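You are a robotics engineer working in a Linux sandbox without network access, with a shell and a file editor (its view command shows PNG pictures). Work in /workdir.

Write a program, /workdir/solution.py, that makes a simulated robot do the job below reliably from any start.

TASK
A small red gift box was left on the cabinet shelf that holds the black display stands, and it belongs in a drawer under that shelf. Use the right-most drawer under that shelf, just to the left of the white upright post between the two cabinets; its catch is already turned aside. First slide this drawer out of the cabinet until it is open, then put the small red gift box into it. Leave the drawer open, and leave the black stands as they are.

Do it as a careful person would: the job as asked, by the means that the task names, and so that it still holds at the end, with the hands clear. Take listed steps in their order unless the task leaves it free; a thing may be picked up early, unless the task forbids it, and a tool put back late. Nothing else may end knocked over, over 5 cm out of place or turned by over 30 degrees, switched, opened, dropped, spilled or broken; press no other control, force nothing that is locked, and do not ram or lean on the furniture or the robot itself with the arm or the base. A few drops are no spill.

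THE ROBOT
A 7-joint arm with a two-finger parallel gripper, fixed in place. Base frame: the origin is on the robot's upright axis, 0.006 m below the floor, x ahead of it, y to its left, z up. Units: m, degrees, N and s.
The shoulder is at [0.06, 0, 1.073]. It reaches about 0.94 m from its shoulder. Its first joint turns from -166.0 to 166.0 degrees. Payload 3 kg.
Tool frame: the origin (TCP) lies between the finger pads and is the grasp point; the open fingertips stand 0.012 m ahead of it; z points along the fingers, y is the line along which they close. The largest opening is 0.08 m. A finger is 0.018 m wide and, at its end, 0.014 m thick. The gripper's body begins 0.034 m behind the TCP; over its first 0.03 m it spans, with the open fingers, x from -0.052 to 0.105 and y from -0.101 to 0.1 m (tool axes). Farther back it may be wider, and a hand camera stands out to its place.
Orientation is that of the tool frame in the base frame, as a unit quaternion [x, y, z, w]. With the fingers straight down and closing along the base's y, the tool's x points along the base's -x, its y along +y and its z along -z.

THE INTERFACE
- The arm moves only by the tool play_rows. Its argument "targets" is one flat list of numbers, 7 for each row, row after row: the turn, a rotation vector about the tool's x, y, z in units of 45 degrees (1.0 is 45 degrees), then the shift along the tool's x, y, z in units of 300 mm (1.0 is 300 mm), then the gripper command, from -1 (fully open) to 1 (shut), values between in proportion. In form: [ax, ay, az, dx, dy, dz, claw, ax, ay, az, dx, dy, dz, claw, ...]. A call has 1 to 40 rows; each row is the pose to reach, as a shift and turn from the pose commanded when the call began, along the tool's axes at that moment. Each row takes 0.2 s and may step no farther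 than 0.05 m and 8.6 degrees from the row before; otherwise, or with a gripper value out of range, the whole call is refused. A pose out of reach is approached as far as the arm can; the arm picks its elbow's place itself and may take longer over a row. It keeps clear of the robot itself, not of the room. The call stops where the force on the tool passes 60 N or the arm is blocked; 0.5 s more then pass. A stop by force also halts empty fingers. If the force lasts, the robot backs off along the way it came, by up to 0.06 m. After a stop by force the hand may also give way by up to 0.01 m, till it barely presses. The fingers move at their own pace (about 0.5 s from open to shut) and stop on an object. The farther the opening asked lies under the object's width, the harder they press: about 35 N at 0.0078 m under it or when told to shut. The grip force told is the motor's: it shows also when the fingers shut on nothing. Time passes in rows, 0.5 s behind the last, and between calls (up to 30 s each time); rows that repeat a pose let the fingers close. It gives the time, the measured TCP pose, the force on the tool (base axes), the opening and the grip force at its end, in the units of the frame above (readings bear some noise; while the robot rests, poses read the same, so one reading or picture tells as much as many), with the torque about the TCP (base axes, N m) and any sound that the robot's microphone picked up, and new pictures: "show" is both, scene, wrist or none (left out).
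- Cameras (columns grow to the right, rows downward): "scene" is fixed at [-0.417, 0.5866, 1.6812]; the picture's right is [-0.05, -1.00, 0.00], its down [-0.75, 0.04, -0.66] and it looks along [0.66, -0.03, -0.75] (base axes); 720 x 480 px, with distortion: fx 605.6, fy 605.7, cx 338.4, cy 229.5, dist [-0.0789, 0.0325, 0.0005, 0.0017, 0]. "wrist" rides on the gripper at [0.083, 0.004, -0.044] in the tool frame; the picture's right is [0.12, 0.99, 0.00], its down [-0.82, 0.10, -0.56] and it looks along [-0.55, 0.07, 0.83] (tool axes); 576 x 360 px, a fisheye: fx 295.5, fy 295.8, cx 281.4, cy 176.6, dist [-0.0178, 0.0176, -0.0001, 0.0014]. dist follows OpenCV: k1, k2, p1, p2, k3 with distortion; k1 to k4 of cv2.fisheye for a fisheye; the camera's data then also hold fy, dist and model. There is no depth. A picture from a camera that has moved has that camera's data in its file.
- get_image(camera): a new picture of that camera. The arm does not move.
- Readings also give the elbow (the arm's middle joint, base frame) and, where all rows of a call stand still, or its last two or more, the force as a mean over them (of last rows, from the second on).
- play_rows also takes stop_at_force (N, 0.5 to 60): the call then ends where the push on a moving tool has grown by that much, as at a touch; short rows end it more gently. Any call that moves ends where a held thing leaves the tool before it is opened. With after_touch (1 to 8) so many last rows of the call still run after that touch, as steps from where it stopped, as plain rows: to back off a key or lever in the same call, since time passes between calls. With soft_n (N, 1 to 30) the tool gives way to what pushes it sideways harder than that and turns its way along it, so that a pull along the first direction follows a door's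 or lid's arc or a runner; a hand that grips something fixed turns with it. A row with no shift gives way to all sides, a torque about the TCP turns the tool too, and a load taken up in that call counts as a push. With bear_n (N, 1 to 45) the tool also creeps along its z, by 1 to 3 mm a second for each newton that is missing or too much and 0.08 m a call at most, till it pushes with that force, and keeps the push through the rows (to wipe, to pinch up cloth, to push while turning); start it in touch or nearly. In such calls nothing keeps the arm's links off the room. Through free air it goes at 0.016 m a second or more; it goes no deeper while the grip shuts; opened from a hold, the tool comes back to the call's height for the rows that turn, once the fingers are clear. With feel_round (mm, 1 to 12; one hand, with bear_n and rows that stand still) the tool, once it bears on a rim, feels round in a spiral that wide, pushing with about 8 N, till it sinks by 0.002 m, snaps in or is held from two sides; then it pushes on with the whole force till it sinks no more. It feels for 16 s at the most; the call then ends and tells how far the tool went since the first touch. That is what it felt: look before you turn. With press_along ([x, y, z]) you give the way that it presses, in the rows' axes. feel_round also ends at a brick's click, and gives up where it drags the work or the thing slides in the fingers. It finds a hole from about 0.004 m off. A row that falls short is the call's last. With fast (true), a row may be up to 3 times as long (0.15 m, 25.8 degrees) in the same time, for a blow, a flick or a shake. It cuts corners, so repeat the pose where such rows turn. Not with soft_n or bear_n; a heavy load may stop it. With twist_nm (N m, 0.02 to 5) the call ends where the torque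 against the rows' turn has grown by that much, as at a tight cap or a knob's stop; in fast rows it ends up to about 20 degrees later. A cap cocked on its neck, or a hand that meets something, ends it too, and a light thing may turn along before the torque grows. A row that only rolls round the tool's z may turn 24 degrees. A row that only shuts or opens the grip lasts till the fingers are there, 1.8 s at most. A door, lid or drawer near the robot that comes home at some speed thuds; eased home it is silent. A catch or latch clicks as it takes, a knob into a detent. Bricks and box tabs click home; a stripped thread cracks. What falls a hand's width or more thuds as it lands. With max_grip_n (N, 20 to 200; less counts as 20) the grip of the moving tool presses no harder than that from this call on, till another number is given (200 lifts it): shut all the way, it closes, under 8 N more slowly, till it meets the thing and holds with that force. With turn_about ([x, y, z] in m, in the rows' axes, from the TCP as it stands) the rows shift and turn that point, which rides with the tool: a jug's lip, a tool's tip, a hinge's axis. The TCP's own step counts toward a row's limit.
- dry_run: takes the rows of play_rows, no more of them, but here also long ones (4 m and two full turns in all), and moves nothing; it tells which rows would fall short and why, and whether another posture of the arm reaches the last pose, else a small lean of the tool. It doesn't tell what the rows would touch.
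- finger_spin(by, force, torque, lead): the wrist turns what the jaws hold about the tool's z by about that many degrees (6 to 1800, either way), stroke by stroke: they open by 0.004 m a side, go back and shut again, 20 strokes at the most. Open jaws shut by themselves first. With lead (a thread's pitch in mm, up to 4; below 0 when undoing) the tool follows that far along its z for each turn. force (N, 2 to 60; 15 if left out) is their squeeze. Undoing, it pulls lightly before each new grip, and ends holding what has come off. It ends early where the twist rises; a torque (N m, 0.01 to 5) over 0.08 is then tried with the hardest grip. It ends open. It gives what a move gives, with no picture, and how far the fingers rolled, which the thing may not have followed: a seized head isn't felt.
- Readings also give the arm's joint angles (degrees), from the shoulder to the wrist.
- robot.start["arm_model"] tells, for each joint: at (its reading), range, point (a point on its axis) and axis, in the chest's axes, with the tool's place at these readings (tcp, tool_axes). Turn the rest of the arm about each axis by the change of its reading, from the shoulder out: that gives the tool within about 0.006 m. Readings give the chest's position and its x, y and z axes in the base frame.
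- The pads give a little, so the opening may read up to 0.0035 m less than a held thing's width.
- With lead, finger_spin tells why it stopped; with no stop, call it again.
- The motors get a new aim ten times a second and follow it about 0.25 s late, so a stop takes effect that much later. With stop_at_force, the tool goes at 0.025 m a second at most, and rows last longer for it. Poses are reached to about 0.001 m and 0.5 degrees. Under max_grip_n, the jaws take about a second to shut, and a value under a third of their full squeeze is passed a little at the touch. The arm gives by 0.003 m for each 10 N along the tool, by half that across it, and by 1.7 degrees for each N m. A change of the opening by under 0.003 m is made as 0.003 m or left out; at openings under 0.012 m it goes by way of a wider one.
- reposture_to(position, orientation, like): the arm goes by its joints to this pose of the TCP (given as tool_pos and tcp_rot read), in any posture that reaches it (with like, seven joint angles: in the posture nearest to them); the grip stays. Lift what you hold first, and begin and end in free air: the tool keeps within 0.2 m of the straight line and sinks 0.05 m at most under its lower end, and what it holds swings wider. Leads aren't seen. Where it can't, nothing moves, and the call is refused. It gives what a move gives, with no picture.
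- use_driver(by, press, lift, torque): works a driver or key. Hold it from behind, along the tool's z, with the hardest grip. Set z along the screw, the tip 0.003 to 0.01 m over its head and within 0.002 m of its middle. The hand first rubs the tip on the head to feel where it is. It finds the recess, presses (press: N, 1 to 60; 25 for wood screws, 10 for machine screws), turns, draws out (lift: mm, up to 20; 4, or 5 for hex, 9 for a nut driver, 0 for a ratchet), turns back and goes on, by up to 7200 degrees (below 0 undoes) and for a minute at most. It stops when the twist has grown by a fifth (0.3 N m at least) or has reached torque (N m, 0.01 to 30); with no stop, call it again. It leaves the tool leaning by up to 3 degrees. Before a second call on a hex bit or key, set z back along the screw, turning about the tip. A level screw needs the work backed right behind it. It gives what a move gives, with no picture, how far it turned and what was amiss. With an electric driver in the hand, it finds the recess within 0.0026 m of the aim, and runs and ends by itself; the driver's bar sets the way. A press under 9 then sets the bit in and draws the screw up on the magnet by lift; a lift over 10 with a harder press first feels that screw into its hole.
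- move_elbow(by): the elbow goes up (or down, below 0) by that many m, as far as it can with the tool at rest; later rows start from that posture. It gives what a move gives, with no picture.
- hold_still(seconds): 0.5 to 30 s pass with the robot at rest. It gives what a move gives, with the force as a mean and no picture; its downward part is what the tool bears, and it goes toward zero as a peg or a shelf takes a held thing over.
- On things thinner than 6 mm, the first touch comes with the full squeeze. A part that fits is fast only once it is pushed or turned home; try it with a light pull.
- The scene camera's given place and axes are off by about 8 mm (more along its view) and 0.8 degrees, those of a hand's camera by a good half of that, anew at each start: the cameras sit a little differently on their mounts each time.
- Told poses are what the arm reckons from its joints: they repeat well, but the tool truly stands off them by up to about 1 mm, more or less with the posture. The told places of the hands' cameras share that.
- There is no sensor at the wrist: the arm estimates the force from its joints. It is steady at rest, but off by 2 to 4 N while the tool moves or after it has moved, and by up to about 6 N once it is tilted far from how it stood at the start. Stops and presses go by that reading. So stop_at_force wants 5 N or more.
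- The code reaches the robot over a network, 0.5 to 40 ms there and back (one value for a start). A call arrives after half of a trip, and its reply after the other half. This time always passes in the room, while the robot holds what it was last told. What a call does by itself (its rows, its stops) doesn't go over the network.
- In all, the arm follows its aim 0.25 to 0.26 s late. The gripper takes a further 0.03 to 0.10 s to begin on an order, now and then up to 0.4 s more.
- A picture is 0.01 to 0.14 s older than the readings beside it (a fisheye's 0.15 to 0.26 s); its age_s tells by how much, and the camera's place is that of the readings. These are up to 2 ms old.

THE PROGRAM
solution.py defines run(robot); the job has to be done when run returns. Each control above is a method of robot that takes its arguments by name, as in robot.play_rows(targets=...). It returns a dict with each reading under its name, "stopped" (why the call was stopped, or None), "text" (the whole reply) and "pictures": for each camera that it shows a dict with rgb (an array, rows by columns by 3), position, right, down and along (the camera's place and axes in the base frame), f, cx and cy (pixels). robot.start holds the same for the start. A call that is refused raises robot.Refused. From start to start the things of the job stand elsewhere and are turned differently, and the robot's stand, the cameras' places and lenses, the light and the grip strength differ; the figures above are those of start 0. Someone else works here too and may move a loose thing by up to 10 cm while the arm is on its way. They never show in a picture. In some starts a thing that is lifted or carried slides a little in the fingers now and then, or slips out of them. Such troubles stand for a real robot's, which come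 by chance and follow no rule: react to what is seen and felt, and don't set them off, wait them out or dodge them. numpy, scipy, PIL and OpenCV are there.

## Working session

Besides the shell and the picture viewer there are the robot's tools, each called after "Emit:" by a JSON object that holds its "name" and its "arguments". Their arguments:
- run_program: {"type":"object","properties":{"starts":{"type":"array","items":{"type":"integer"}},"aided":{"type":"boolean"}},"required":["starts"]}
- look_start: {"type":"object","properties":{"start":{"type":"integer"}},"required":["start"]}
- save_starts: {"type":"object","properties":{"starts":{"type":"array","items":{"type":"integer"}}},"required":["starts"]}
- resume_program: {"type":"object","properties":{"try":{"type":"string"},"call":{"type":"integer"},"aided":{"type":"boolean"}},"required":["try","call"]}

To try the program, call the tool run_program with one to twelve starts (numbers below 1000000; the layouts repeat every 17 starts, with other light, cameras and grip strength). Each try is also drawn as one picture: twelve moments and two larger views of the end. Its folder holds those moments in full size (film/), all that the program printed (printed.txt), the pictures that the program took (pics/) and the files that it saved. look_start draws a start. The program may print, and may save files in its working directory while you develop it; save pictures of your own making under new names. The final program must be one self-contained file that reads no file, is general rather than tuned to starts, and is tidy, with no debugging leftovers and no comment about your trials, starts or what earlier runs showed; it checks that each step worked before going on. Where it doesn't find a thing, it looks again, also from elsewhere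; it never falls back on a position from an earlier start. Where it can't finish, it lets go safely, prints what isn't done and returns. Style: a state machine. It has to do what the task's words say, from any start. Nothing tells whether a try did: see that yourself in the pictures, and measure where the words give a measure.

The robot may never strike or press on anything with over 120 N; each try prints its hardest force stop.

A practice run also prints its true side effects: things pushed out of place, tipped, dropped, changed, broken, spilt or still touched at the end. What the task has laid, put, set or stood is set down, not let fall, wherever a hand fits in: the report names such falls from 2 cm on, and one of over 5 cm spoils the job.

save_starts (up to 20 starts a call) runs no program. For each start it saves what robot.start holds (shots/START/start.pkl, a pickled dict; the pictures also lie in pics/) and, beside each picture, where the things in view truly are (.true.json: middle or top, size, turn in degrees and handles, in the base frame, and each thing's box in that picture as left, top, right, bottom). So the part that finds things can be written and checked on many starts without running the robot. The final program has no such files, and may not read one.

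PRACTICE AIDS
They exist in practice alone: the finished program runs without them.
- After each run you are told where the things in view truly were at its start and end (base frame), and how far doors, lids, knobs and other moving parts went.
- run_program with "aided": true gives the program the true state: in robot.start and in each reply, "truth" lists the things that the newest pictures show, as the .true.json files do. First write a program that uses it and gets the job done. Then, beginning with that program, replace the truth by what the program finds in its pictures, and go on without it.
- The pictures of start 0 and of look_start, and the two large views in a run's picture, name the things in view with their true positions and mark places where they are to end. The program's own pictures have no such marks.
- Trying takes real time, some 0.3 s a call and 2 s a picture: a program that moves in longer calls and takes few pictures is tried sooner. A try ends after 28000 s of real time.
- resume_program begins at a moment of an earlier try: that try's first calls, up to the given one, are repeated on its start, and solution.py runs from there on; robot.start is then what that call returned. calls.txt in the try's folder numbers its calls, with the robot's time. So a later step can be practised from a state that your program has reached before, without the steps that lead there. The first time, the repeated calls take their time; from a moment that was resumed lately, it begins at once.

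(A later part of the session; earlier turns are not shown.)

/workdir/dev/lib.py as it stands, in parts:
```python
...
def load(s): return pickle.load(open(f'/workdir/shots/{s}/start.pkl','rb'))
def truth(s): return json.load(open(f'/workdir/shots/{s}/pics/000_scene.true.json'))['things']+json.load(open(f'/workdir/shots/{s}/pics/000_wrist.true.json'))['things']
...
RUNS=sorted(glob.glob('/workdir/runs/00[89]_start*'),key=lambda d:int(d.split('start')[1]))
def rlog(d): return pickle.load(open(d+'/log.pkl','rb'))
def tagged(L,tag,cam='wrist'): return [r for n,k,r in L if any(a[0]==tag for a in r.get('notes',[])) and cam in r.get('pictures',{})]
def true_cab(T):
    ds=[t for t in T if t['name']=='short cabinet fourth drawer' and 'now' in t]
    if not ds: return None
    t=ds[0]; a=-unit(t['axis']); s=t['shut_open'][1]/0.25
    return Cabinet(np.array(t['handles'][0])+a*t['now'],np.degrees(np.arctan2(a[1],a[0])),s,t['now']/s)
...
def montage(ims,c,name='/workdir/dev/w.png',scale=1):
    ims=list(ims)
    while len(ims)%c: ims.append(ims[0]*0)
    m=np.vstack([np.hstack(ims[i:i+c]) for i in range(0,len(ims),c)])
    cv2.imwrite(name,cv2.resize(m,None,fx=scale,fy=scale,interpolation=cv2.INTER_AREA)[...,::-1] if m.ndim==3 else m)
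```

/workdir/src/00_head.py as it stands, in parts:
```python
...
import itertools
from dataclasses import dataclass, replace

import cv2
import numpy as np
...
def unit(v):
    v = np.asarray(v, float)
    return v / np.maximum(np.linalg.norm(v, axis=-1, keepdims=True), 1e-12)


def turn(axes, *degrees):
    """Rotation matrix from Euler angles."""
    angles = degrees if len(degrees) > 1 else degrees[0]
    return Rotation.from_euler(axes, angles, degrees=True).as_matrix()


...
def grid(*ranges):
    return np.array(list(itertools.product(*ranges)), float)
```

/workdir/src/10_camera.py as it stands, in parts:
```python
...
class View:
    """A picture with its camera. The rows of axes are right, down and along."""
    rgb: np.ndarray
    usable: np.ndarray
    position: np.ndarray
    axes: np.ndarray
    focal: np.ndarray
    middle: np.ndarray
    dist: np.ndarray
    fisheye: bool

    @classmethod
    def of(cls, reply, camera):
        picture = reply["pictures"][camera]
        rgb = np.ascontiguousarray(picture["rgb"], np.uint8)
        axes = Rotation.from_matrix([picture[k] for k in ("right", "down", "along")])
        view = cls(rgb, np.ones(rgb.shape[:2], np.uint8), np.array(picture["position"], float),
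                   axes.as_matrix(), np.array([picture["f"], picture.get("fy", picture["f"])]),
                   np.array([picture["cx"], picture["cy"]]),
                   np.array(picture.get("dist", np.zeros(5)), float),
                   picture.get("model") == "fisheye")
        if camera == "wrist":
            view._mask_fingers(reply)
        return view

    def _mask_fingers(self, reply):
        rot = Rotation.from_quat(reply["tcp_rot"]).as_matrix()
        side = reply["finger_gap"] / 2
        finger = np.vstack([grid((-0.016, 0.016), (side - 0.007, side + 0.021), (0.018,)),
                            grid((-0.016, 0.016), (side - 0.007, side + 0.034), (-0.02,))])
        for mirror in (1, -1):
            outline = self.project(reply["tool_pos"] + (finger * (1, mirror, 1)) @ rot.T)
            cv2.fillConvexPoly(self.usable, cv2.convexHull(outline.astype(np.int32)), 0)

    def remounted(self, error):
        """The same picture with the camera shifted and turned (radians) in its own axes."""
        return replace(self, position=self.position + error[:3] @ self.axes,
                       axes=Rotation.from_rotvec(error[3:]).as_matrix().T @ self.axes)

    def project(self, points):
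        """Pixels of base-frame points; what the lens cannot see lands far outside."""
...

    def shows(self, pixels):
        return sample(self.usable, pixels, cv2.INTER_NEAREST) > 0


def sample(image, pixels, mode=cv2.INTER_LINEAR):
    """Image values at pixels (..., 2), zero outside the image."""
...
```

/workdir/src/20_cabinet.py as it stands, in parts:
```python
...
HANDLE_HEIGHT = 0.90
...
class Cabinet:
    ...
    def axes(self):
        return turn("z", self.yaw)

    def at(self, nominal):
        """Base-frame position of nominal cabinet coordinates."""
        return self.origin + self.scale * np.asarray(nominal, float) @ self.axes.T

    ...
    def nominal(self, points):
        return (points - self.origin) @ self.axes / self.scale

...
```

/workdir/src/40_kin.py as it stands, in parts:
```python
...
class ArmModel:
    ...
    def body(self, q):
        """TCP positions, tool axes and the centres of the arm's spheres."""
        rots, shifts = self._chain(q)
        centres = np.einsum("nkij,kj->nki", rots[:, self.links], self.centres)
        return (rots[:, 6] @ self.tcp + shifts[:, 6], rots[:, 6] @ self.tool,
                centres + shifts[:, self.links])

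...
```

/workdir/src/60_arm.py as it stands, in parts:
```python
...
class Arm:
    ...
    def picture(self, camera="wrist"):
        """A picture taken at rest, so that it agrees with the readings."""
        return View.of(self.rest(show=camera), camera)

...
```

View /workdir/dev/w.png

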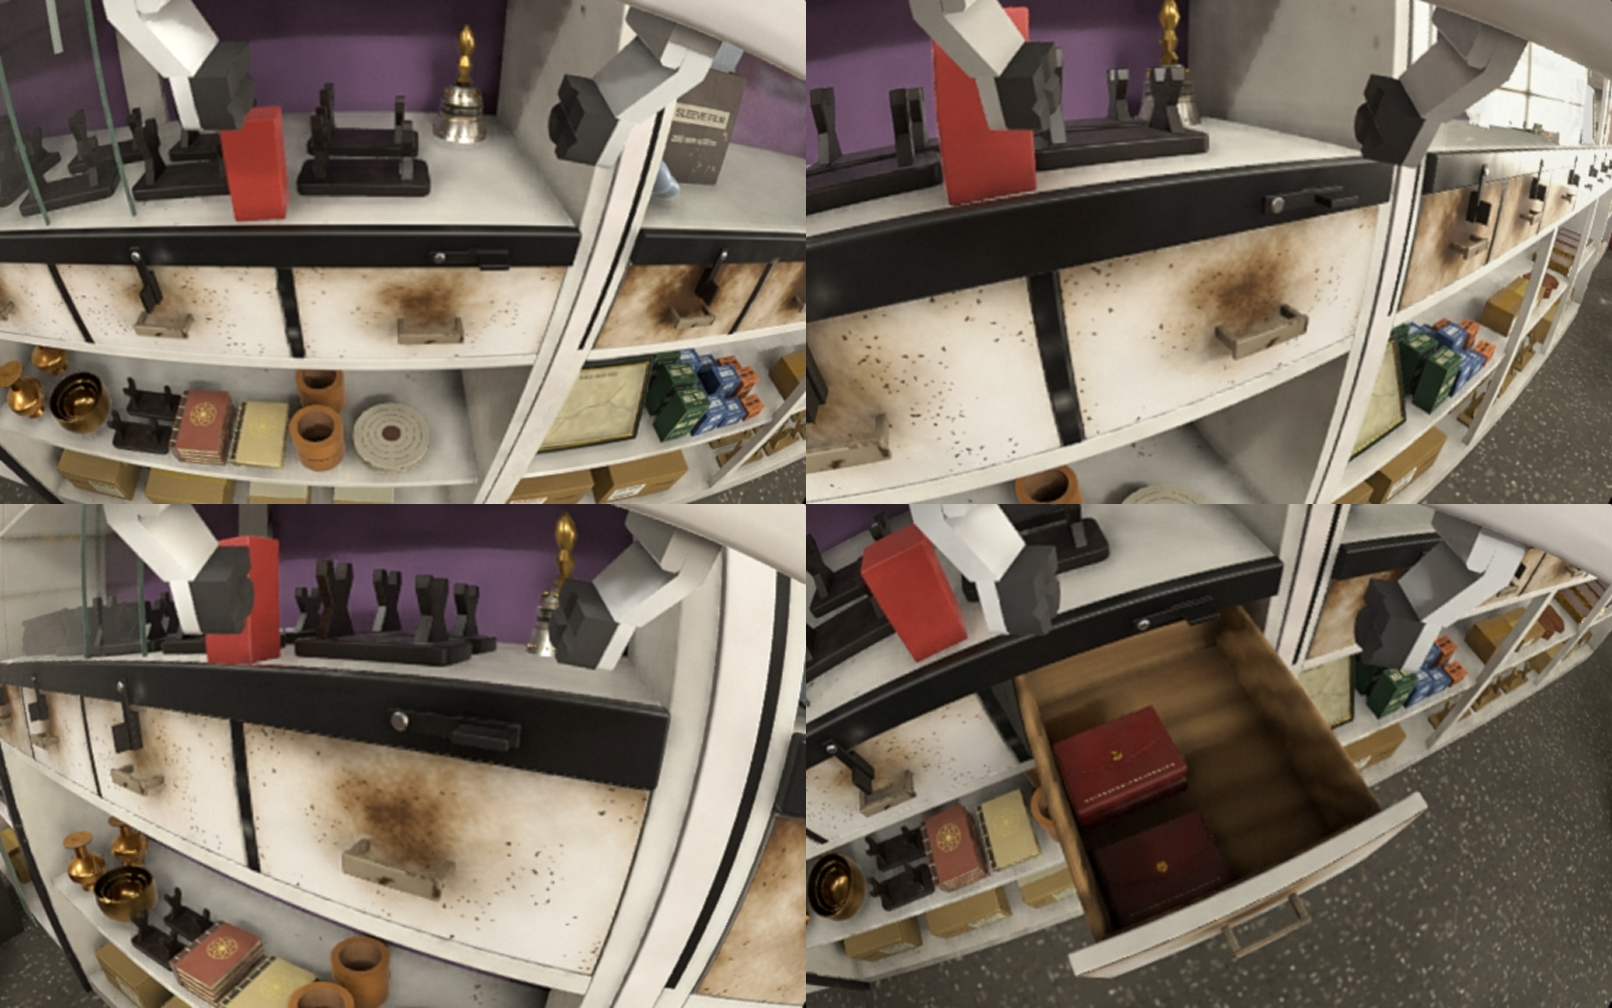

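```bash
cd /workdir && python3 - <<'E'
p='src/10_camera.py'; s=open(p).read()
old=s[s.index('        if camera == "wrist":'):s.index('    def remounted')]
new='''        if camera == "wrist":
            view._mask_hand(reply)
        return view

    def _mask_hand(self, reply):
        """Leave out the rim of the lens, the fingers and the gripper's body."""
        columns, rows = np.meshgrid(*map(np.arange, self.usable.shape[::-1]))
        self.usable[np.hypot(columns - self.middle[0], rows - self.middle[1]) > 1.03 * self.focal[0]] = 0
        rot = Rotation.from_quat(reply["tcp_rot"]).as_matrix()
        side = reply["finger_gap"] / 2
        parts = [np.vstack([grid((-0.014, 0.014), (side - 0.004, side + 0.019), (0.016,)),
                            grid((-0.016, 0.016), (side - 0.004, side + 0.036), (-0.036,))])]
        parts += [grid((-0.01, 0.026), (y, y + 0.035), (-0.05, -0.029)) for y in (0, 0.035, 0.07)]
        for part, mirror in itertools.product(parts, (1, -1)):
            outline = self.project(reply["tool_pos"] + (part * (1, mirror, 1)) @ rot.T)
            cv2.fillConvexPoly(self.usable, cv2.convexHull(outline.astype(np.int32)), 0)

'''
s=s.replace(old,new)
s=s.replace('''    rgb: np.ndarray
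    usable''','''    camera: str
    rgb: np.ndarray
    usable''').replace('''        view = cls(rgb, np.ones(rgb.shape[:2], np.uint8), np.array(picture["position"], float),
                   axes.as_matrix(), np.array([picture["f"], picture.get("fy", picture["f"])]),
''','''        view = cls(camera, rgb, np.ones(rgb.shape[:2], np.uint8),
                   np.array(picture["position"], float), axes.as_matrix(),
                   np.array([picture["f"], picture.get("fy", picture["f"])]),
''')
s=s.replace('''    def shows(self, pixels):''','''    @cached_property
    def light(self):
        """Brightness in the red channel, in which rust stains stay lighter than black trim."""
        return cv2.GaussianBlur(self.rgb[..., 0].astype(np.float32), (0, 0), 0.7)

    def shows(self, pixels):''')
open(p,'w').write(s)
p='src/00_head.py'; s=open(p).read()
s=s.replace("from dataclasses import dataclass, replace\n","from dataclasses import dataclass, replace\nfrom functools import cached_property\n")
open(p,'w').write(s)
E
cat > dev/calib.py <<'E'
from lib import *
from scipy.sparse import lil_matrix
E=[ # start,end,dark,n,slides
 ((0.013,-0.135,0.078),(0.013,0.7,0.078),(0,0,1),40,0),
 ((0.030,-0.135,0.119),(0.030,0.5,0.119),(-1,0,-1),30,0),
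 ((0.013,-0.148,0.084),(0.013,-0.148,0.113),(0,1,0),5,0),
 ((0.025,0.140,-0.055),(0.025,0.140,0.05),(0,1,0),10,-1),
 ((0.025,0.155,-0.055),(0.025,0.155,0.05),(0,-1,0),10,-1),
 ((0.025,0.435,-0.055),(0.025,0.435,0.05),(0,1,0),6,0),
 ((0.025,0.450,-0.055),(0.025,0.450,0.05),(0,-1,0),6,0),
 ((0.025,0.730,-0.055),(0.025,0.730,0.05),(0,1,0),4,0),
 ((0.025,0.745,-0.055),(0.025,0.745,0.05),(0,-1,0),4,0),
 ((0.020,-0.204,-0.045),(0.020,-0.204,0.3),(0,-1,0),14,0),
 ((0.020,-0.210,-0.045),(0.020,-0.210,0.3),(0,1,0),14,0),
 ((0.025,-0.13,-0.082),(0.025,0.5,-0.082),(0,0,-1),20,-1),
 ((0.013,-0.23,0.078),(0.013,-0.6,0.078),(0,0,1),14,0),
 ((0.030,-0.23,0.119),(0.030,-0.6,0.119),(-1,0,-1),14,0),
 ((0.041,-0.13,0.078),(0.041,0.13,0.078),(1,0,0),14,1),
 ((0.028,0.14,0.078),(0.038,0.14,0.078),(0,1,0),3,1),
 ((0.028,-0.14,0.078),(0.038,-0.14,0.078),(0,-1,0),3,1),
 ((0.013,-0.22,0.084),(0.013,-0.22,0.113),(0,-1,0),5,0),
]
eid=np.concatenate([[i]*e[3] for i,e in enumerate(E)])
P0=np.vstack([np.linspace(e[0],e[1],e[3]) for e in E]); AL=unit([np.subtract(e[1],e[0]) for e in E]); DK=np.array([e[2] for e in E],float); SL=np.array([e[4] for e in E])
free=[(i,k) for i in range(len(E)) for k in range(3) if abs(AL[i,k])<.5]
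def find(view,points,along,dark,reach):
    pixels=view.project(points)
    tangent=unit(view.project(points+1e-3*along)-pixels)
    normal=tangent[:,::-1]*(1,-1)
    normal*=np.sign(((view.project(points+1e-3*dark)-pixels)*normal).sum(1,keepdims=True))
    width=np.clip(reach*view.focal[0]/np.linalg.norm(points-view.position,axis=1),2,20)
    steps=np.arange(-24,24.1,0.5)
    probes=pixels[:,None]+steps[:,None]*normal[:,None]
    prof=np.mean([sample(view.light,probes+t*tangent[:,None]) for t in (-1.5,0,1.5)],0)
    drop=(prof[:,:-4]-prof[:,4:]); steps=steps[2:-2]
    k=np.argmax(drop*np.maximum(1-(steps/width[:,None]/1.2)**2,0),1).clip(1,len(steps)-2); r=np.arange(len(k))
    for _ in range(2): k=(k+np.argmax([drop[r,k-1],drop[r,k],drop[r,k+1]],0)-1).clip(1,len(steps)-2)
    a,b,c=drop[r,k-1],drop[r,k],drop[r,k+1]
    found=pixels+normal*(steps[k]+0.5*np.clip(0.5*(c-a)/np.maximum(2*b-a-c,1e-6),-1,1))[:,None]
    good=(b>0.18*(prof[r,k+2]+15))&view.shows(found+3*normal)&view.shows(found-3*normal)&view.shows(pixels)
    return good,normal,found
D=[]
for d in RUNS:
    L=rlog(d); c=true_cab(L[0][2]['truth']); vs=[]; op=0
    for i,(n,k,r) in enumerate(L):
        t=true_cab(r.get('truth') or [])
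        if t: op=t.opening
        if 'wrist' in r.get('pictures',{}) and (i==0 or any(a[0] in('cab','handle','tray','box','pregrip') for a in r.get('notes',[]))): vs.append((View.of(r,'wrist'),op))
    D.append((c,vs))
nf=len(free); x=np.zeros(nf+11*len(D))
SIG=np.array([.0007,.0007,.0005,.3,.0015]+[.004]*3+[.008]*3)
def geom(x):
    off=np.zeros((len(E),3))
    for v,(i,k) in zip(x,free): off[i,k]=v*0.001
    return off
def state(x,j):
    p=x[nf+11*j:nf+11*j+11]*SIG; c=D[j][0]
    return Cabinet(c.origin+p[:3],c.yaw+p[3],c.scale+p[4]),p[5:]
for reach in (0.012,0.008,0.004,0.003):
    M=[]; P=P0+geom(x)[eid]
    for j,(_,vs) in enumerate(D):
        c,err=state(x,j)
        for v,op in vs:
            sh=np.outer(SL[eid]==1,(op,0,0)); vv=v.remounted(err)
            g,n,f=find(vv,c.at(P-sh),AL[eid]@c.axes.T,DK[eid]@c.axes.T,reach)
            g&=SL[eid]!=(-1 if op>0.03 else 1)
            M.append((j,v,sh[g],g,n[g],f[g]))
    def res(x):
        P=P0+geom(x)[eid]; out=[]; S=[state(x,j) for j in range(len(D))]
        for j,v,sh,g,n,f in M:
            c,err=S[j]; out.append(((v.remounted(err).project(c.at(P[g]-sh))-f)*n).sum(1))
        r=np.concatenate(out); return np.r_[np.sign(r)*np.sqrt(np.log1p((r/0.5)**2))*0.5,x[:nf]/10,x[nf:]]
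    run=np.concatenate([[j]*g.sum() for j,v,sh,g,n,f in M]).astype(int); ee=np.concatenate([eid[g] for j,v,sh,g,n,f in M])
    S=np.zeros((len(run)+len(x),len(x)),bool); S[len(run):]=np.eye(len(x))
    for a,(i,k) in enumerate(free): S[:len(run),a]=ee==i
    for j in range(len(D)): S[:len(run),nf+11*j:nf+11*j+11]=(run==j)[:,None]
    o=least_squares(res,x,jac_sparsity=S,max_nfev=15); x=o.x; r=o.fun[:len(run)]; print(reach,len(r),np.median(abs(r)))
np.set_printoptions(precision=4)
for i,e in enumerate(E): print(i,e[0]+geom(x)[i],(ee==i).sum(),np.median(abs(r[ee==i])).round(2))
np.set_printoptions(precision=2)
print(x[nf:].reshape(-1,11)*SIG*([1000]*3+[1,100]+[1000]*3+[57.3]*3))
pickle.dump({d:state(x,j) for j,d in enumerate(RUNS)},open('calib.pkl','wb'))
E
cd dev && time python3 calib.py
```

```text
0.012 15491 0.21130430633491937
0.008 15578 0.1910941929569106
0.004 15132 0.1819755362700617
0.003 15046 0.17939737056445765
0 [ 0.0167 -0.135   0.0772] 3579 0.25
1 [ 0.0294 -0.135   0.1175] 3194 0.15
2 [ 0.0162 -0.1396  0.084 ] 566 0.24
3 [ 0.025   0.1376 -0.055 ] 548 0.15
4 [ 0.0273  0.1563 -0.055 ] 538 0.24
5 [ 0.0257  0.4336 -0.055 ] 525 0.14
6 [ 0.0263  0.4503 -0.055 ] 527 0.16
7 [ 0.0269  0.7301 -0.055 ] 83 0.15
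8 [ 0.0236  0.7426 -0.055 ] 122 0.21
9 [ 0.0267 -0.2134 -0.045 ] 935 0.21
10 [ 0.024  -0.1996 -0.045 ] 957 0.15
11 [ 0.027  -0.13   -0.0839] 958 0.14
12 [ 0.0165 -0.23    0.0775] 681 0.22
13 [ 0.0292 -0.23    0.1173] 804 0.12
14 [ 0.0402 -0.13    0.0754] 408 0.16
15 [0.028  0.138  0.0738] 84 0.18
16 [ 0.028  -0.1381  0.0736] 69 0.16
17 [ 0.0261 -0.2129  0.084 ] 468 0.22
[[  0.68   0.07  -0.27  -0.03   0.08   1.8   -6.21   1.49   0.09  -0.04   0.15]
 [  1.12  -0.03   0.14  -0.06  -0.01   2.4   -1.07   7.81  -0.35   0.13  -0.44]
 [  0.28  -0.25   0.6    0.16  -0.05  -0.83  -2.13  11.92  -0.21  -0.13  -0.36]
 [  0.44  -0.68   0.22  -0.15   0.03  -1.92  -3.28   8.75   0.2    0.63   0.3 ]
 [  0.03  -0.65  -0.16  -0.01   0.02   6.75   1.54 -10.29  -0.83  -0.67  -0.14]
 [ -0.39   0.64  -0.72   0.28   0.17  -0.14  -2.11  -2.11   0.07  -0.21   0.08]
 [  0.26  -0.38   0.15  -0.14  -0.02  -0.41   2.07   4.51  -0.18   0.04  -0.32]
 [  0.52  -0.74  -0.52   0.03   0.04   0.03   1.29   1.64  -0.37  -0.04   0.15]
 [ -0.91  -1.06  -0.19  -0.07  -0.    -3.99  -2.3   -9.24  -0.21   0.36   0.07]
 [ -0.57  -0.52   0.21   0.04  -0.1    4.2   -0.64  -3.79  -0.45  -0.07   0.22]
 [ -0.46   0.53  -0.04   0.05  -0.04   4.02  -3.54   1.13  -0.4    0.01  -0.5 ]
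 [  0.48  -0.4    0.44   0.06   0.03  -0.88   1.97   5.03   0.02   0.12   0.46]
 [ -0.96   1.54  -0.09  -0.03  -0.11   0.82   0.21  -1.39  -0.02  -0.41   0.06]
 [ -0.01  -0.78   0.22  -0.26  -0.06   3.56   4.11   0.62   0.12  -0.18   0.09]]
real	0m12.927s
user	0m19.745s
sys	0m0.392s
```

```bash
cd /workdir/dev && python3 - <<'E'
s=open('calib.py').read()
a=s.index('E=[ #'); b=s.index('eid=')
s=s[:a]+'''E=[
 ((0.0165,-0.13,0.0772),(0.0165,0.7,0.0772),(0,0,1),40,0),
 ((0.0294,-0.13,0.1175),(0.0294,0.5,0.1175),(-1,0,-1),30,0),
 ((0.0165,-0.1396,0.084),(0.0165,-0.1396,0.111),(0,1,0),5,0),
 ((0.026,0.138,-0.055),(0.026,0.138,0.05),(0,1,0),10,-1),
 ((0.026,0.156,-0.055),(0.026,0.156,0.05),(0,-1,0),10,-1),
 ((0.026,0.433,-0.055),(0.026,0.433,0.05),(0,1,0),6,0),
 ((0.026,0.451,-0.055),(0.026,0.451,0.05),(0,-1,0),6,0),
 ((0.026,0.728,-0.055),(0.026,0.728,0.05),(0,1,0),4,0),
 ((0.026,0.746,-0.055),(0.026,0.746,0.05),(0,-1,0),4,0),
 ((0.024,-0.193,-0.045),(0.024,-0.193,0.3),(0,-1,0),14,0),
 ((0.024,-0.1996,-0.045),(0.024,-0.1996,0.3),(0,1,0),14,0),
 ((0.026,-0.13,-0.084),(0.026,0.5,-0.084),(0,0,-1),20,-1),
 ((0.0165,-0.22,0.0772),(0.0165,-0.6,0.0772),(0,0,1),14,0),
 ((0.0294,-0.22,0.1175),(0.0294,-0.6,0.1175),(-1,0,-1),14,0),
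 ((0.040,-0.13,0.075),(0.040,0.13,0.075),(1,0,0),14,1),
 ((0.028,0.138,0.075),(0.038,0.138,0.075),(0,1,0),3,1),
 ((0.028,-0.138,0.075),(0.038,-0.138,0.075),(0,-1,0),3,1),
 ((0.0165,-0.211,0.084),(0.0165,-0.211,0.111),(0,-1,0),5,0),
]
'''+s[b:]
s=s.replace("(0.012,0.008,0.004,0.003)","(0.012,0.008,0.006,0.004,0.003,0.003)")
s+='''
ims=[]
for j in (0,7):
  c,err=state(x,j); P=P0+geom(x)[eid]
  for v,op in D[j][1][:6]:
    vv=v.remounted(err); im=v.rgb.copy(); im[v.usable==0]//=2
    for p in vv.project(c.at(P-np.outer(SL[eid]==1,(op,0,0)))): cv2.circle(im,tuple(int(a*16) for a in p),16,(0,255,0),-1,cv2.LINE_AA,4)
    ims.append(im)
montage(ims,3,scale=0.9)
'''
open('calib.py','w').write(s)
E
time python3 calib.py
```

```text
0.012 15815 0.19749731549220445
0.008 15692 0.1884076782670105
0.006 15533 0.18452233247305688
0.004 15295 0.18037634748522274
0.003 15235 0.17914508621159692
0.003 15234 0.1792137697933614
0 [ 0.0167 -0.13    0.0772] 3527 0.25
1 [ 0.0294 -0.13    0.1174] 3208 0.15
2 [ 0.0162 -0.1396  0.084 ] 574 0.21
3 [ 0.025   0.1377 -0.055 ] 548 0.15
4 [ 0.0273  0.1564 -0.055 ] 538 0.25
5 [ 0.0257  0.4336 -0.055 ] 524 0.14
6 [ 0.0263  0.4504 -0.055 ] 527 0.16
7 [ 0.0269  0.73   -0.055 ] 83 0.16
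8 [ 0.0236  0.7427 -0.055 ] 122 0.21
9 [ 0.0238 -0.1915 -0.045 ] 1104 0.19
10 [ 0.024  -0.1996 -0.045 ] 959 0.14
11 [ 0.027  -0.13   -0.0838] 958 0.14
12 [ 0.0164 -0.22    0.0775] 714 0.2
13 [ 0.0291 -0.22    0.1173] 817 0.13
14 [ 0.0402 -0.13    0.0754] 408 0.16
15 [0.028  0.1381 0.0737] 84 0.18
16 [ 0.028  -0.1381  0.0735] 69 0.15
17 [ 0.0261 -0.2129  0.084 ] 470 0.23
[[  0.63   0.05  -0.29  -0.02   0.08   1.84  -6.24   1.41   0.09  -0.04   0.14]
 [  1.19  -0.04   0.16  -0.05   0.01   2.5   -1.04   7.64  -0.35   0.12  -0.45]
 [  0.26  -0.25   0.57   0.18  -0.04  -0.87  -2.15  11.84  -0.21  -0.12  -0.36]
 [  0.47  -0.66   0.2   -0.14   0.04  -1.92  -3.31   8.74   0.19   0.63   0.29]
 [  0.03  -0.66  -0.12  -0.01   0.02   6.78   1.53 -10.35  -0.83  -0.68  -0.15]
 [ -0.4    0.63  -0.72   0.29   0.16  -0.18  -2.13  -2.11   0.07  -0.2    0.07]
 [  0.24  -0.37   0.15  -0.13  -0.02  -0.44   2.03   4.48  -0.18   0.05  -0.32]
 [  0.55  -0.74  -0.54   0.04   0.04   0.12   1.26   1.57  -0.37  -0.06   0.15]
 [ -0.98  -1.13  -0.15  -0.08  -0.02  -3.9   -2.31  -9.27  -0.2    0.35   0.07]
 [ -0.57  -0.52   0.2    0.05  -0.09   4.17  -0.64  -3.83  -0.44  -0.06   0.22]
 [ -0.4    0.49  -0.07   0.04  -0.04   4.06  -3.57   1.14  -0.4    0.    -0.5 ]
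 [  0.44  -0.41   0.48   0.04   0.02  -0.84   1.91   5.04   0.01   0.11   0.48]
 [ -1.03   1.57  -0.01  -0.01  -0.12   0.78   0.23  -1.44  -0.01  -0.39   0.05]
 [ -0.01  -0.82   0.17  -0.26  -0.06   3.56   4.06   0.57   0.12  -0.19   0.09]]
real	0m17.561s
user	0m26.234s
sys	0m0.442s
```

View /workdir/dev/w.png

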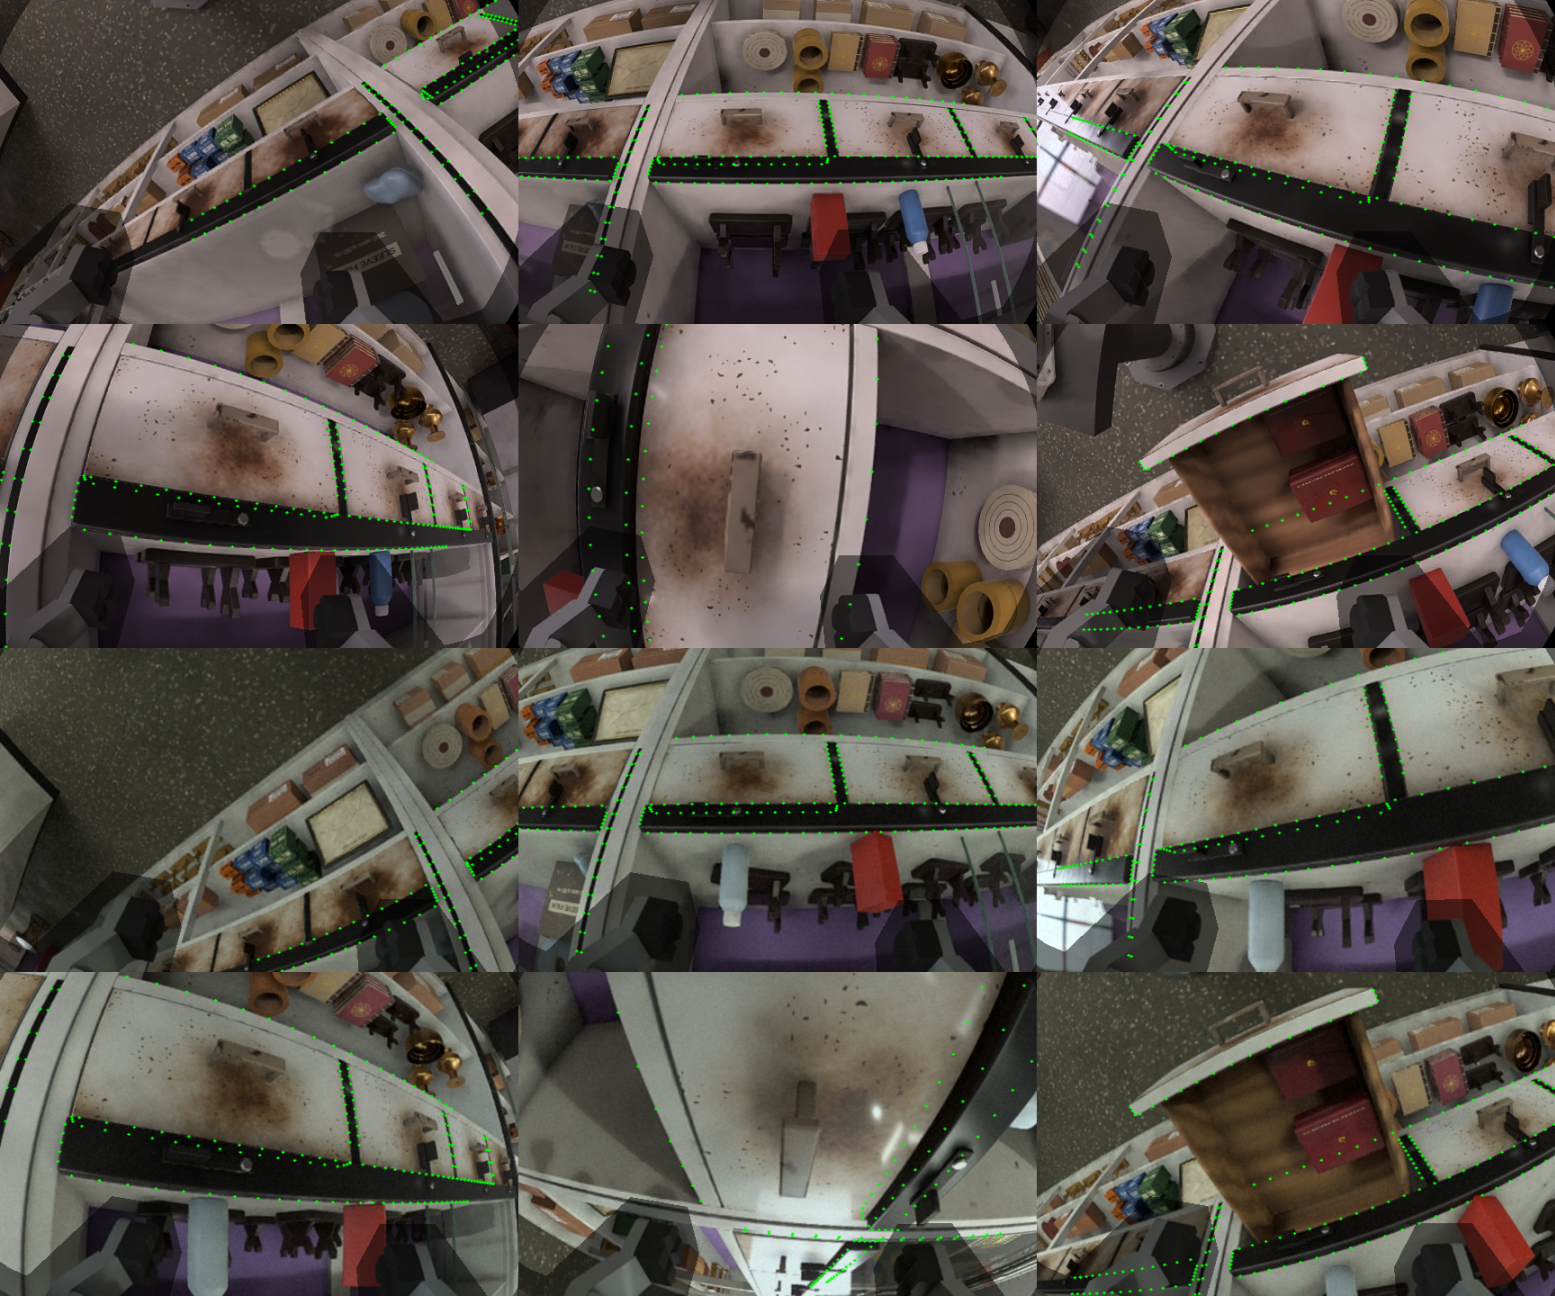

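```bash
cd /workdir && cat > src/70_see_cabinet.py <<'E'
# ------------------------------------------------------------------ finding the cabinet

# Light-to-dark edges of the cabinet: two ends, the step onto the dark side, the side from
# which the edge can be seen, and the number of points to test. The last one slides out.
FRONT, ABOVE = (-1, 0, 0), (0, 0, 1)
EDGES = [
    # lower and upper edge of the black rail, on the short and on the long cabinet
    ((0.0167, -0.13, 0.0772), (0.0167, 0.70, 0.0772), (0, 0, 0.018), FRONT, 30),
    ((0.0294, -0.13, 0.1174), (0.0294, 0.50, 0.1174), (-0.012, 0, -0.008), ABOVE, 24),
    ((0.0167, -0.23, 0.0772), (0.0167, -0.6, 0.0772), (0, 0, 0.018), FRONT, 10),
    ((0.0294, -0.23, 0.1174), (0.0294, -0.6, 0.1174), (-0.012, 0, -0.008), ABOVE, 10),
    # the ends of both rails at the white post, and the black strip on the post
    ((0.0162, -0.1396, 0.084), (0.0162, -0.1396, 0.111), (0, 0.02, 0), FRONT, 8),
    ((0.0261, -0.2129, 0.084), (0.0261, -0.2129, 0.111), (0, -0.03, 0), FRONT, 4),
    ((0.0240, -0.1915, -0.045), (0.0240, -0.1915, 0.3), (0, -0.005, 0), FRONT, 10),
    ((0.0240, -0.1996, -0.045), (0.0240, -0.1996, 0.3), (0, 0.005, 0), FRONT, 10),
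    # black dividers between the drawers
    ((0.0250, 0.1377, -0.055), (0.0250, 0.1377, 0.05), (0, 0.010, 0), FRONT, 10),
    ((0.0273, 0.1564, -0.055), (0.0273, 0.1564, 0.05), (0, -0.010, 0), FRONT, 10),
    ((0.0257, 0.4336, -0.055), (0.0257, 0.4336, 0.05), (0, 0.010, 0), FRONT, 6),
    ((0.0263, 0.4504, -0.055), (0.0263, 0.4504, 0.05), (0, -0.010, 0), FRONT, 6),
    # the board under the drawers, and the top of the drawer's front against its inside
    ((0.0270, -0.13, -0.0838), (0.0270, 0.50, -0.0838), (0, 0, -0.012), FRONT, 14),
    ((0.0402, -0.12, 0.0754), (0.0402, 0.12, 0.0754), (0.008, 0, 0), ABOVE, 14)]
EDGE_OF = np.repeat(np.arange(len(EDGES)), [edge[4] for edge in EDGES])
EDGE_POINTS = np.vstack([np.linspace(a, b, count) for a, b, _, _, count in EDGES])
EDGE_ALONG = unit([np.subtract(b, a) for a, b, *_ in EDGES])[EDGE_OF]
EDGE_DARK, EDGE_FACING = (np.array([edge[k] for edge in EDGES])[EDGE_OF] for k in (2, 3))
EDGE_SLIDES = EDGE_OF == len(EDGES) - 1

# How far the cameras may sit from their told place (m) and axes (radians).
MOUNT_DOUBT = {"wrist": np.array([0.004, 0.004, 0.007, 0.007, 0.007, 0.007]),
               "scene": np.array([0.007, 0.007, 0.012, 0.012, 0.012, 0.012])}


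def contrast(view, poses, points, dark):
    """How well edges stand out, for cabinet poses given as rows (yaw, depth, side, scale)."""
    yaw, depth, side, scale = poses.T[..., None].astype(np.float32)
    cos, sin = np.cos(np.radians(yaw)), np.sin(np.radians(yaw))
    levels, shown = [], True
    for x, y, z in ((points - dark).T, (points + dark).T):
        x, y, z = depth + scale * x, side + scale * y, scale * (HANDLE_HEIGHT + z)
        pixels = view.project(np.stack([cos * x - sin * y, sin * x + cos * y, z], -1))
        levels.append(np.log(sample(view.light, pixels) + 10))
        shown = shown & view.shows(pixels)
    return ((np.clip((levels[0] - levels[1]) / 0.7, -1, 1) - 0.2) * shown).sum(1)


def search_cabinet(view):
    """Search one picture for the cabinet, wherever it stands within the arm's reach."""
    rail = np.vstack([grid((a[0],), np.linspace(-0.8, 0.9, 24), (a[2],)) for a, *_ in EDGES[:2]])
    rail_dark = np.repeat([edge[2] for edge in EDGES[:2]], 24, 0)
    sides = grid((0,), (0,), np.arange(-0.8, 0.8, 0.007), (0,))
    guesses = []
    for scale in np.linspace(0.91, 1.09, 7):
        fronts = grid(range(0, 360, 2), np.arange(0.3, 0.95, 0.012), (0,), (scale,))
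        fronts = fronts[np.argsort(-contrast(view, fronts, rail, rail_dark))[:12]]
        poses = (fronts[:, None] + sides).reshape(-1, 4)
        score = contrast(view, poses, EDGE_POINTS[~EDGE_SLIDES], EDGE_DARK[~EDGE_SLIDES])
        for _ in range(3):
            yaw, depth, side, _ = poses[np.argmax(score)]
            origin = turn("z", yaw) @ (depth, side, scale * HANDLE_HEIGHT)
            guesses.append((score.max(), Cabinet(origin, yaw, scale)))
            score[np.abs(poses[:, 2] - side) < 0.04] = -np.inf
    guesses.sort(key=lambda guess: -guess[0])
    return max((fit_cabinet(cabinet, [view]) for _, cabinet in guesses[:12]),
               key=lambda fit: fit.matches * fit.agreement)


def trace_edges(view, cabinet, reach):
    """Look across each edge point, up to reach away, for the edge in the picture.

    Returns which points are in sight, which were found, and their normals and pixels.
    """
    points = edge_points(cabinet)
    pixels = view.project(points)
    tangent, darkward = (unit(view.project(points + 1e-3 * unit(step) @ cabinet.axes.T) - pixels)
                         for step in (EDGE_ALONG, EDGE_DARK))
    normal = tangent[:, ::-1] * (1, -1)
    normal *= np.sign((darkward * normal).sum(1, keepdims=True))
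    steps = np.arange(-24, 24.1, 0.5)
    probes = pixels[:, None] + steps[:, None] * normal[:, None]
    profile = np.mean([sample(view.light, probes + t * tangent[:, None]) for t in (-2, 0, 2)], 0)
    drop, steps = profile[:, :-4] - profile[:, 4:], steps[2:-2]

    to_camera = view.position - points
    width = np.clip(reach * view.focal[0] / np.linalg.norm(to_camera, axis=1), 2.5, 24)
    peak = (drop >= np.roll(drop, 1, 1)) & (drop >= np.roll(drop, -1, 1))
    merit = peak * drop * np.maximum(1 - (steps / width[:, None]) ** 2, 0)
    rows, k = np.arange(len(points)), merit[:, 1:-1].argmax(1) + 1
    before, top, after = (drop[rows, k + offset] for offset in (-1, 0, 1))
    between = np.clip((after - before) / np.maximum(2 * top - before - after, 1e-6), -1, 1) / 4
    spots = pixels + normal * (steps[k] + between)[:, None]
    in_sight = view.shows(pixels) & ((unit(to_camera) @ cabinet.axes * EDGE_FACING).sum(1) > 0.1)
    in_sight &= ~EDGE_SLIDES | (cabinet.opening > 0.05)
    found = in_sight & (merit[rows, k] > 0) & (top > 0.18 * (profile[rows, k + 2] + 15))
    return in_sight, found, normal, spots


def edge_points(cabinet):
    return cabinet.at(EDGE_POINTS - np.outer(EDGE_SLIDES, (cabinet.opening, 0, 0)))


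@dataclass
class CabinetFit:
    cabinet: Cabinet
    mounts: dict
    matches: int
    agreement: float


def fit_cabinet(guess, views):
    """Fit the cabinet and the cameras' mounting errors to the edges in the pictures."""
    def unpack(x):
        cabinet = Cabinet(guess.origin + 0.05 * x[:3], guess.yaw + 5 * x[3],
                          guess.scale + 0.05 * x[4], guess.opening + 0.01 * x[5])
        return cabinet, {"wrist": x[6:12] * MOUNT_DOUBT["wrist"],
                         "scene": x[12:] * MOUNT_DOUBT["scene"]}

    def misses(x):
        cabinet, mounts = unpack(x)
        points = edge_points(cabinet)
        return np.concatenate([
            ((view.remounted(mounts[view.camera]).project(points) - spots) * normal)[found].sum(1)
            for view, (_, found, normal, spots) in zip(views, traces)])

    def residuals(x):
        cabinet, _ = unpack(x)
        rise = cabinet.origin[2] - cabinet.scale * HANDLE_HEIGHT
        return np.r_[softened(misses(x), 150 * reach) / 1.5, x, rise / 0.008]

    x = np.zeros(18)
    for reach in (0.02, 0.014, 0.008, 0.004):
        cabinet, mounts = unpack(x)
        traces = [trace_edges(view.remounted(mounts[view.camera]), cabinet, reach) for view in views]
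        x = least_squares(residuals, x, max_nfev=8).x
    matches = int((np.abs(misses(x)) < 1).sum())
    return CabinetFit(*unpack(x), matches, matches / (sum(trace[0].sum() for trace in traces) + 10))


def softened(misses, width):
    """Residuals whose squares grow ever more slowly beyond width, so that outliers count little."""
    return width * np.sign(misses) * np.sqrt(np.log1p((misses / width) ** 2))


E
cat > dev/t_coarse.py <<'E'
from lib import *
import os
ss=eval(sys.argv[1]); rise=[]
for s in ss:
    st=load(s); c=true_cab(truth(s)); t=time.process_time()
    f=search_cabinet(View.of(st,'scene')); g=fit_cabinet(c,[View.of(st,'scene')])
    rise.append(c.origin[2]-0.9*c.scale)
    e=c.nominal(f.cabinet.origin)
    print(s,(e*1000).round(),'%.1f %.3f | %d %.2f | true %d %.2f | %.1fs'%((f.cabinet.yaw-c.yaw+180)%360-180,f.cabinet.scale-c.scale,f.matches,f.agreement,g.matches,g.agreement,time.process_time()-t),'BAD' if np.linalg.norm(e)>0.05 else '',flush=True)
print(np.min(rise),np.mean(rise),np.max(rise))
E
cd dev && export OMP_NUM_THREADS=1 OPENBLAS_NUM_THREADS=1 && (python3 t_coarse.py 'range(0,29)' > a.txt & python3 t_coarse.py 'range(29,57)' > b.txt; wait; cat a.txt b.txt)
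```

```text
0 [ 5. 10.  1.] 1.0 0.008 | 124 0.89 | true 107 0.78 | 2.0s 
1 [ 7. -9. 11.] 0.7 0.003 | 88 0.70 | true 89 0.71 | 2.0s 
2 [ 4. -2.  1.] 0.2 -0.006 | 109 0.87 | true 109 0.87 | 1.9s 
3 [-6.  1. -5.] -0.5 0.006 | 128 0.84 | true 127 0.84 | 2.0s 
4 [ 9. -3.  2.] -0.1 0.000 | 136 0.91 | true 135 0.90 | 2.1s 
5 [ 0. -2. -6.] -0.1 0.005 | 118 0.91 | true 118 0.91 | 1.9s 
6 [ 5. -2.  9.] 0.3 0.006 | 101 0.82 | true 65 0.54 | 2.0s 
7 [ 1. -6.  5.] -0.2 -0.004 | 128 0.82 | true 128 0.82 | 2.0s 
8 [-4.  2.  7.] 0.7 -0.000 | 136 0.91 | true 136 0.91 | 2.1s 
9 [-11.   9.   4.] 0.2 -0.004 | 130 0.86 | true 130 0.86 | 2.0s 
10 [ 4. -7. -2.] -0.6 0.008 | 117 0.79 | true 116 0.78 | 2.0s 
11 [6. 6. 2.] -0.1 0.004 | 141 0.89 | true 141 0.89 | 1.9s 
12 [14.  1.  1.] -0.6 0.007 | 119 0.83 | true 118 0.82 | 2.0s 
13 [-9. 11. -5.] 1.0 0.005 | 124 0.78 | true 122 0.77 | 1.9s 
14 [-2.  4.  7.] -0.5 0.002 | 109 0.75 | true 108 0.74 | 2.0s 
15 [ -3. -13.  -2.] -0.2 -0.003 | 149 0.92 | true 149 0.92 | 1.9s 
16 [-0. -2. -1.] -0.4 -0.004 | 126 0.86 | true 125 0.85 | 2.0s 
17 [17. -2.  3.] 0.6 0.011 | 124 0.77 | true 100 0.62 | 2.1s 
18 [  -3. -295.   23.] 0.5 0.018 | 88 0.61 | true 81 0.66 | 2.0s BAD
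19 [-9. -1.  7.] 0.9 -0.000 | 110 0.78 | true 109 0.77 | 2.0s 
20 [-10.  -7.   9.] -0.2 0.020 | 82 0.57 | true 80 0.55 | 2.0s 
21 [ -5. -18.   5.] -0.7 0.004 | 138 0.92 | true 67 0.44 | 2.0s 
22 [-5. -4. -3.] 0.2 0.008 | 138 0.91 | true 138 0.91 | 2.1s 
23 [2. 2. 0.] -0.5 -0.005 | 107 0.72 | true 107 0.72 | 2.1s 
24 [-12.   0.  15.] 0.2 0.009 | 102 0.83 | true 72 0.57 | 2.2s 
25 [-0.  8.  3.] 0.4 -0.004 | 135 0.90 | true 135 0.90 | 2.2s 
26 [ 9. 12.  0.] 0.4 -0.008 | 130 0.87 | true 130 0.87 | 2.0s 
27 [ 1.  3. -3.] -0.1 0.007 | 116 0.79 | true 115 0.79 | 2.1s 
28 [9. 5. 7.] 0.4 0.010 | 122 0.79 | true 55 0.36 | 2.1s 
-0.009000000000000119 -0.00024137931034489289 0.010599999999999943
29 [-1. -7. -3.] -0.4 0.002 | 128 0.88 | true 128 0.88 | 2.1s 
30 [1. 8. 9.] 0.1 0.020 | 103 0.70 | true 97 0.66 | 2.2s 
31 [ -3. -12.   4.] -0.7 -0.001 | 141 0.90 | true 141 0.90 | 2.2s 
32 [-0. -2. -2.] 0.7 -0.002 | 86 0.71 | true 85 0.70 | 2.2s 
33 [5. 2. 1.] -0.5 -0.001 | 138 0.85 | true 138 0.85 | 2.0s 
34 [-4.  1. -1.] -0.1 0.006 | 143 0.93 | true 143 0.93 | 2.0s 
35 [11.  7.  5.] 0.2 -0.004 | 146 0.91 | true 146 0.91 | 2.0s 
36 [-21.   8.  -1.] -1.6 -0.008 | 105 0.81 | true 80 0.61 | 2.0s 
37 [ 9. -5. -6.] 0.1 0.005 | 95 0.77 | true 96 0.77 | 2.0s 
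38 [1. 2. 0.] -0.3 -0.002 | 130 0.87 | true 130 0.87 | 2.0s 
39 [-2. -1.  4.] 0.2 0.016 | 57 0.45 | true 56 0.44 | 2.1s 
40 [-1. 24.  1.] 0.6 -0.004 | 146 0.90 | true 65 0.40 | 1.9s 
41 [  6. -14.   5.] -0.9 -0.004 | 131 0.87 | true 130 0.86 | 2.0s 
42 [-0. 13. 10.] 0.1 0.003 | 110 0.89 | true 110 0.89 | 2.0s 
43 [-0.  1. 10.] 0.5 0.002 | 136 0.88 | true 136 0.88 | 1.9s 
44 [ 15. -27.  -2.] 0.3 0.008 | 90 0.76 | true 91 0.77 | 2.0s 
45 [-6. -3. -2.] -0.0 -0.001 | 109 0.89 | true 107 0.88 | 2.0s 
46 [ 6. -1. -0.] -0.1 0.006 | 94 0.75 | true 87 0.70 | 2.0s 
47 [ 3. -6. -6.] 0.2 0.004 | 122 0.90 | true 122 0.90 | 1.9s 
48 [ 5. 14.  5.] 0.3 0.000 | 138 0.90 | true 139 0.90 | 1.9s 
49 [-16.  -6.  -3.] -1.1 -0.005 | 118 0.77 | true 118 0.77 | 2.0s 
50 [-6.  3. -5.] 0.2 -0.008 | 134 0.91 | true 133 0.90 | 2.0s 
51 [ 11. -16.   4.] 0.4 0.012 | 109 0.80 | true 72 0.54 | 2.0s 
52 [-5. -6.  6.] -0.5 -0.003 | 111 0.88 | true 111 0.88 | 2.1s 
53 [-2. -1. -3.] -0.1 -0.010 | 94 0.74 | true 92 0.72 | 2.1s 
54 [-1. -6. -7.] -0.7 0.004 | 78 0.66 | true 78 0.66 | 2.1s 
55 [-4. -3.  3.] -0.1 0.001 | 142 0.93 | true 142 0.93 | 2.1s 
56 [ 0. -6. -2.] 0.4 0.009 | 73 0.59 | true 71 0.57 | 2.2s 
-0.009000000000000119 0.0006142857142856427 0.010599999999999943
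```

```bash
cd /workdir/dev && cat > t.py <<'E'
from lib import *
ims=[]
for s in eval(sys.argv[1]):
    st=load(s); a=View.of(st,'scene').rgb.copy(); b=cv2.resize(View.of(st,'wrist').rgb,(768,480)); cv2.putText(a,str(s),(5,25),0,0.9,(0,255,0),2); ims.append(np.hstack([a,b]))
montage(ims,1,scale=0.75)
E
python3 t.py '[18,20,39,56]'
```

```text
(no output)
```

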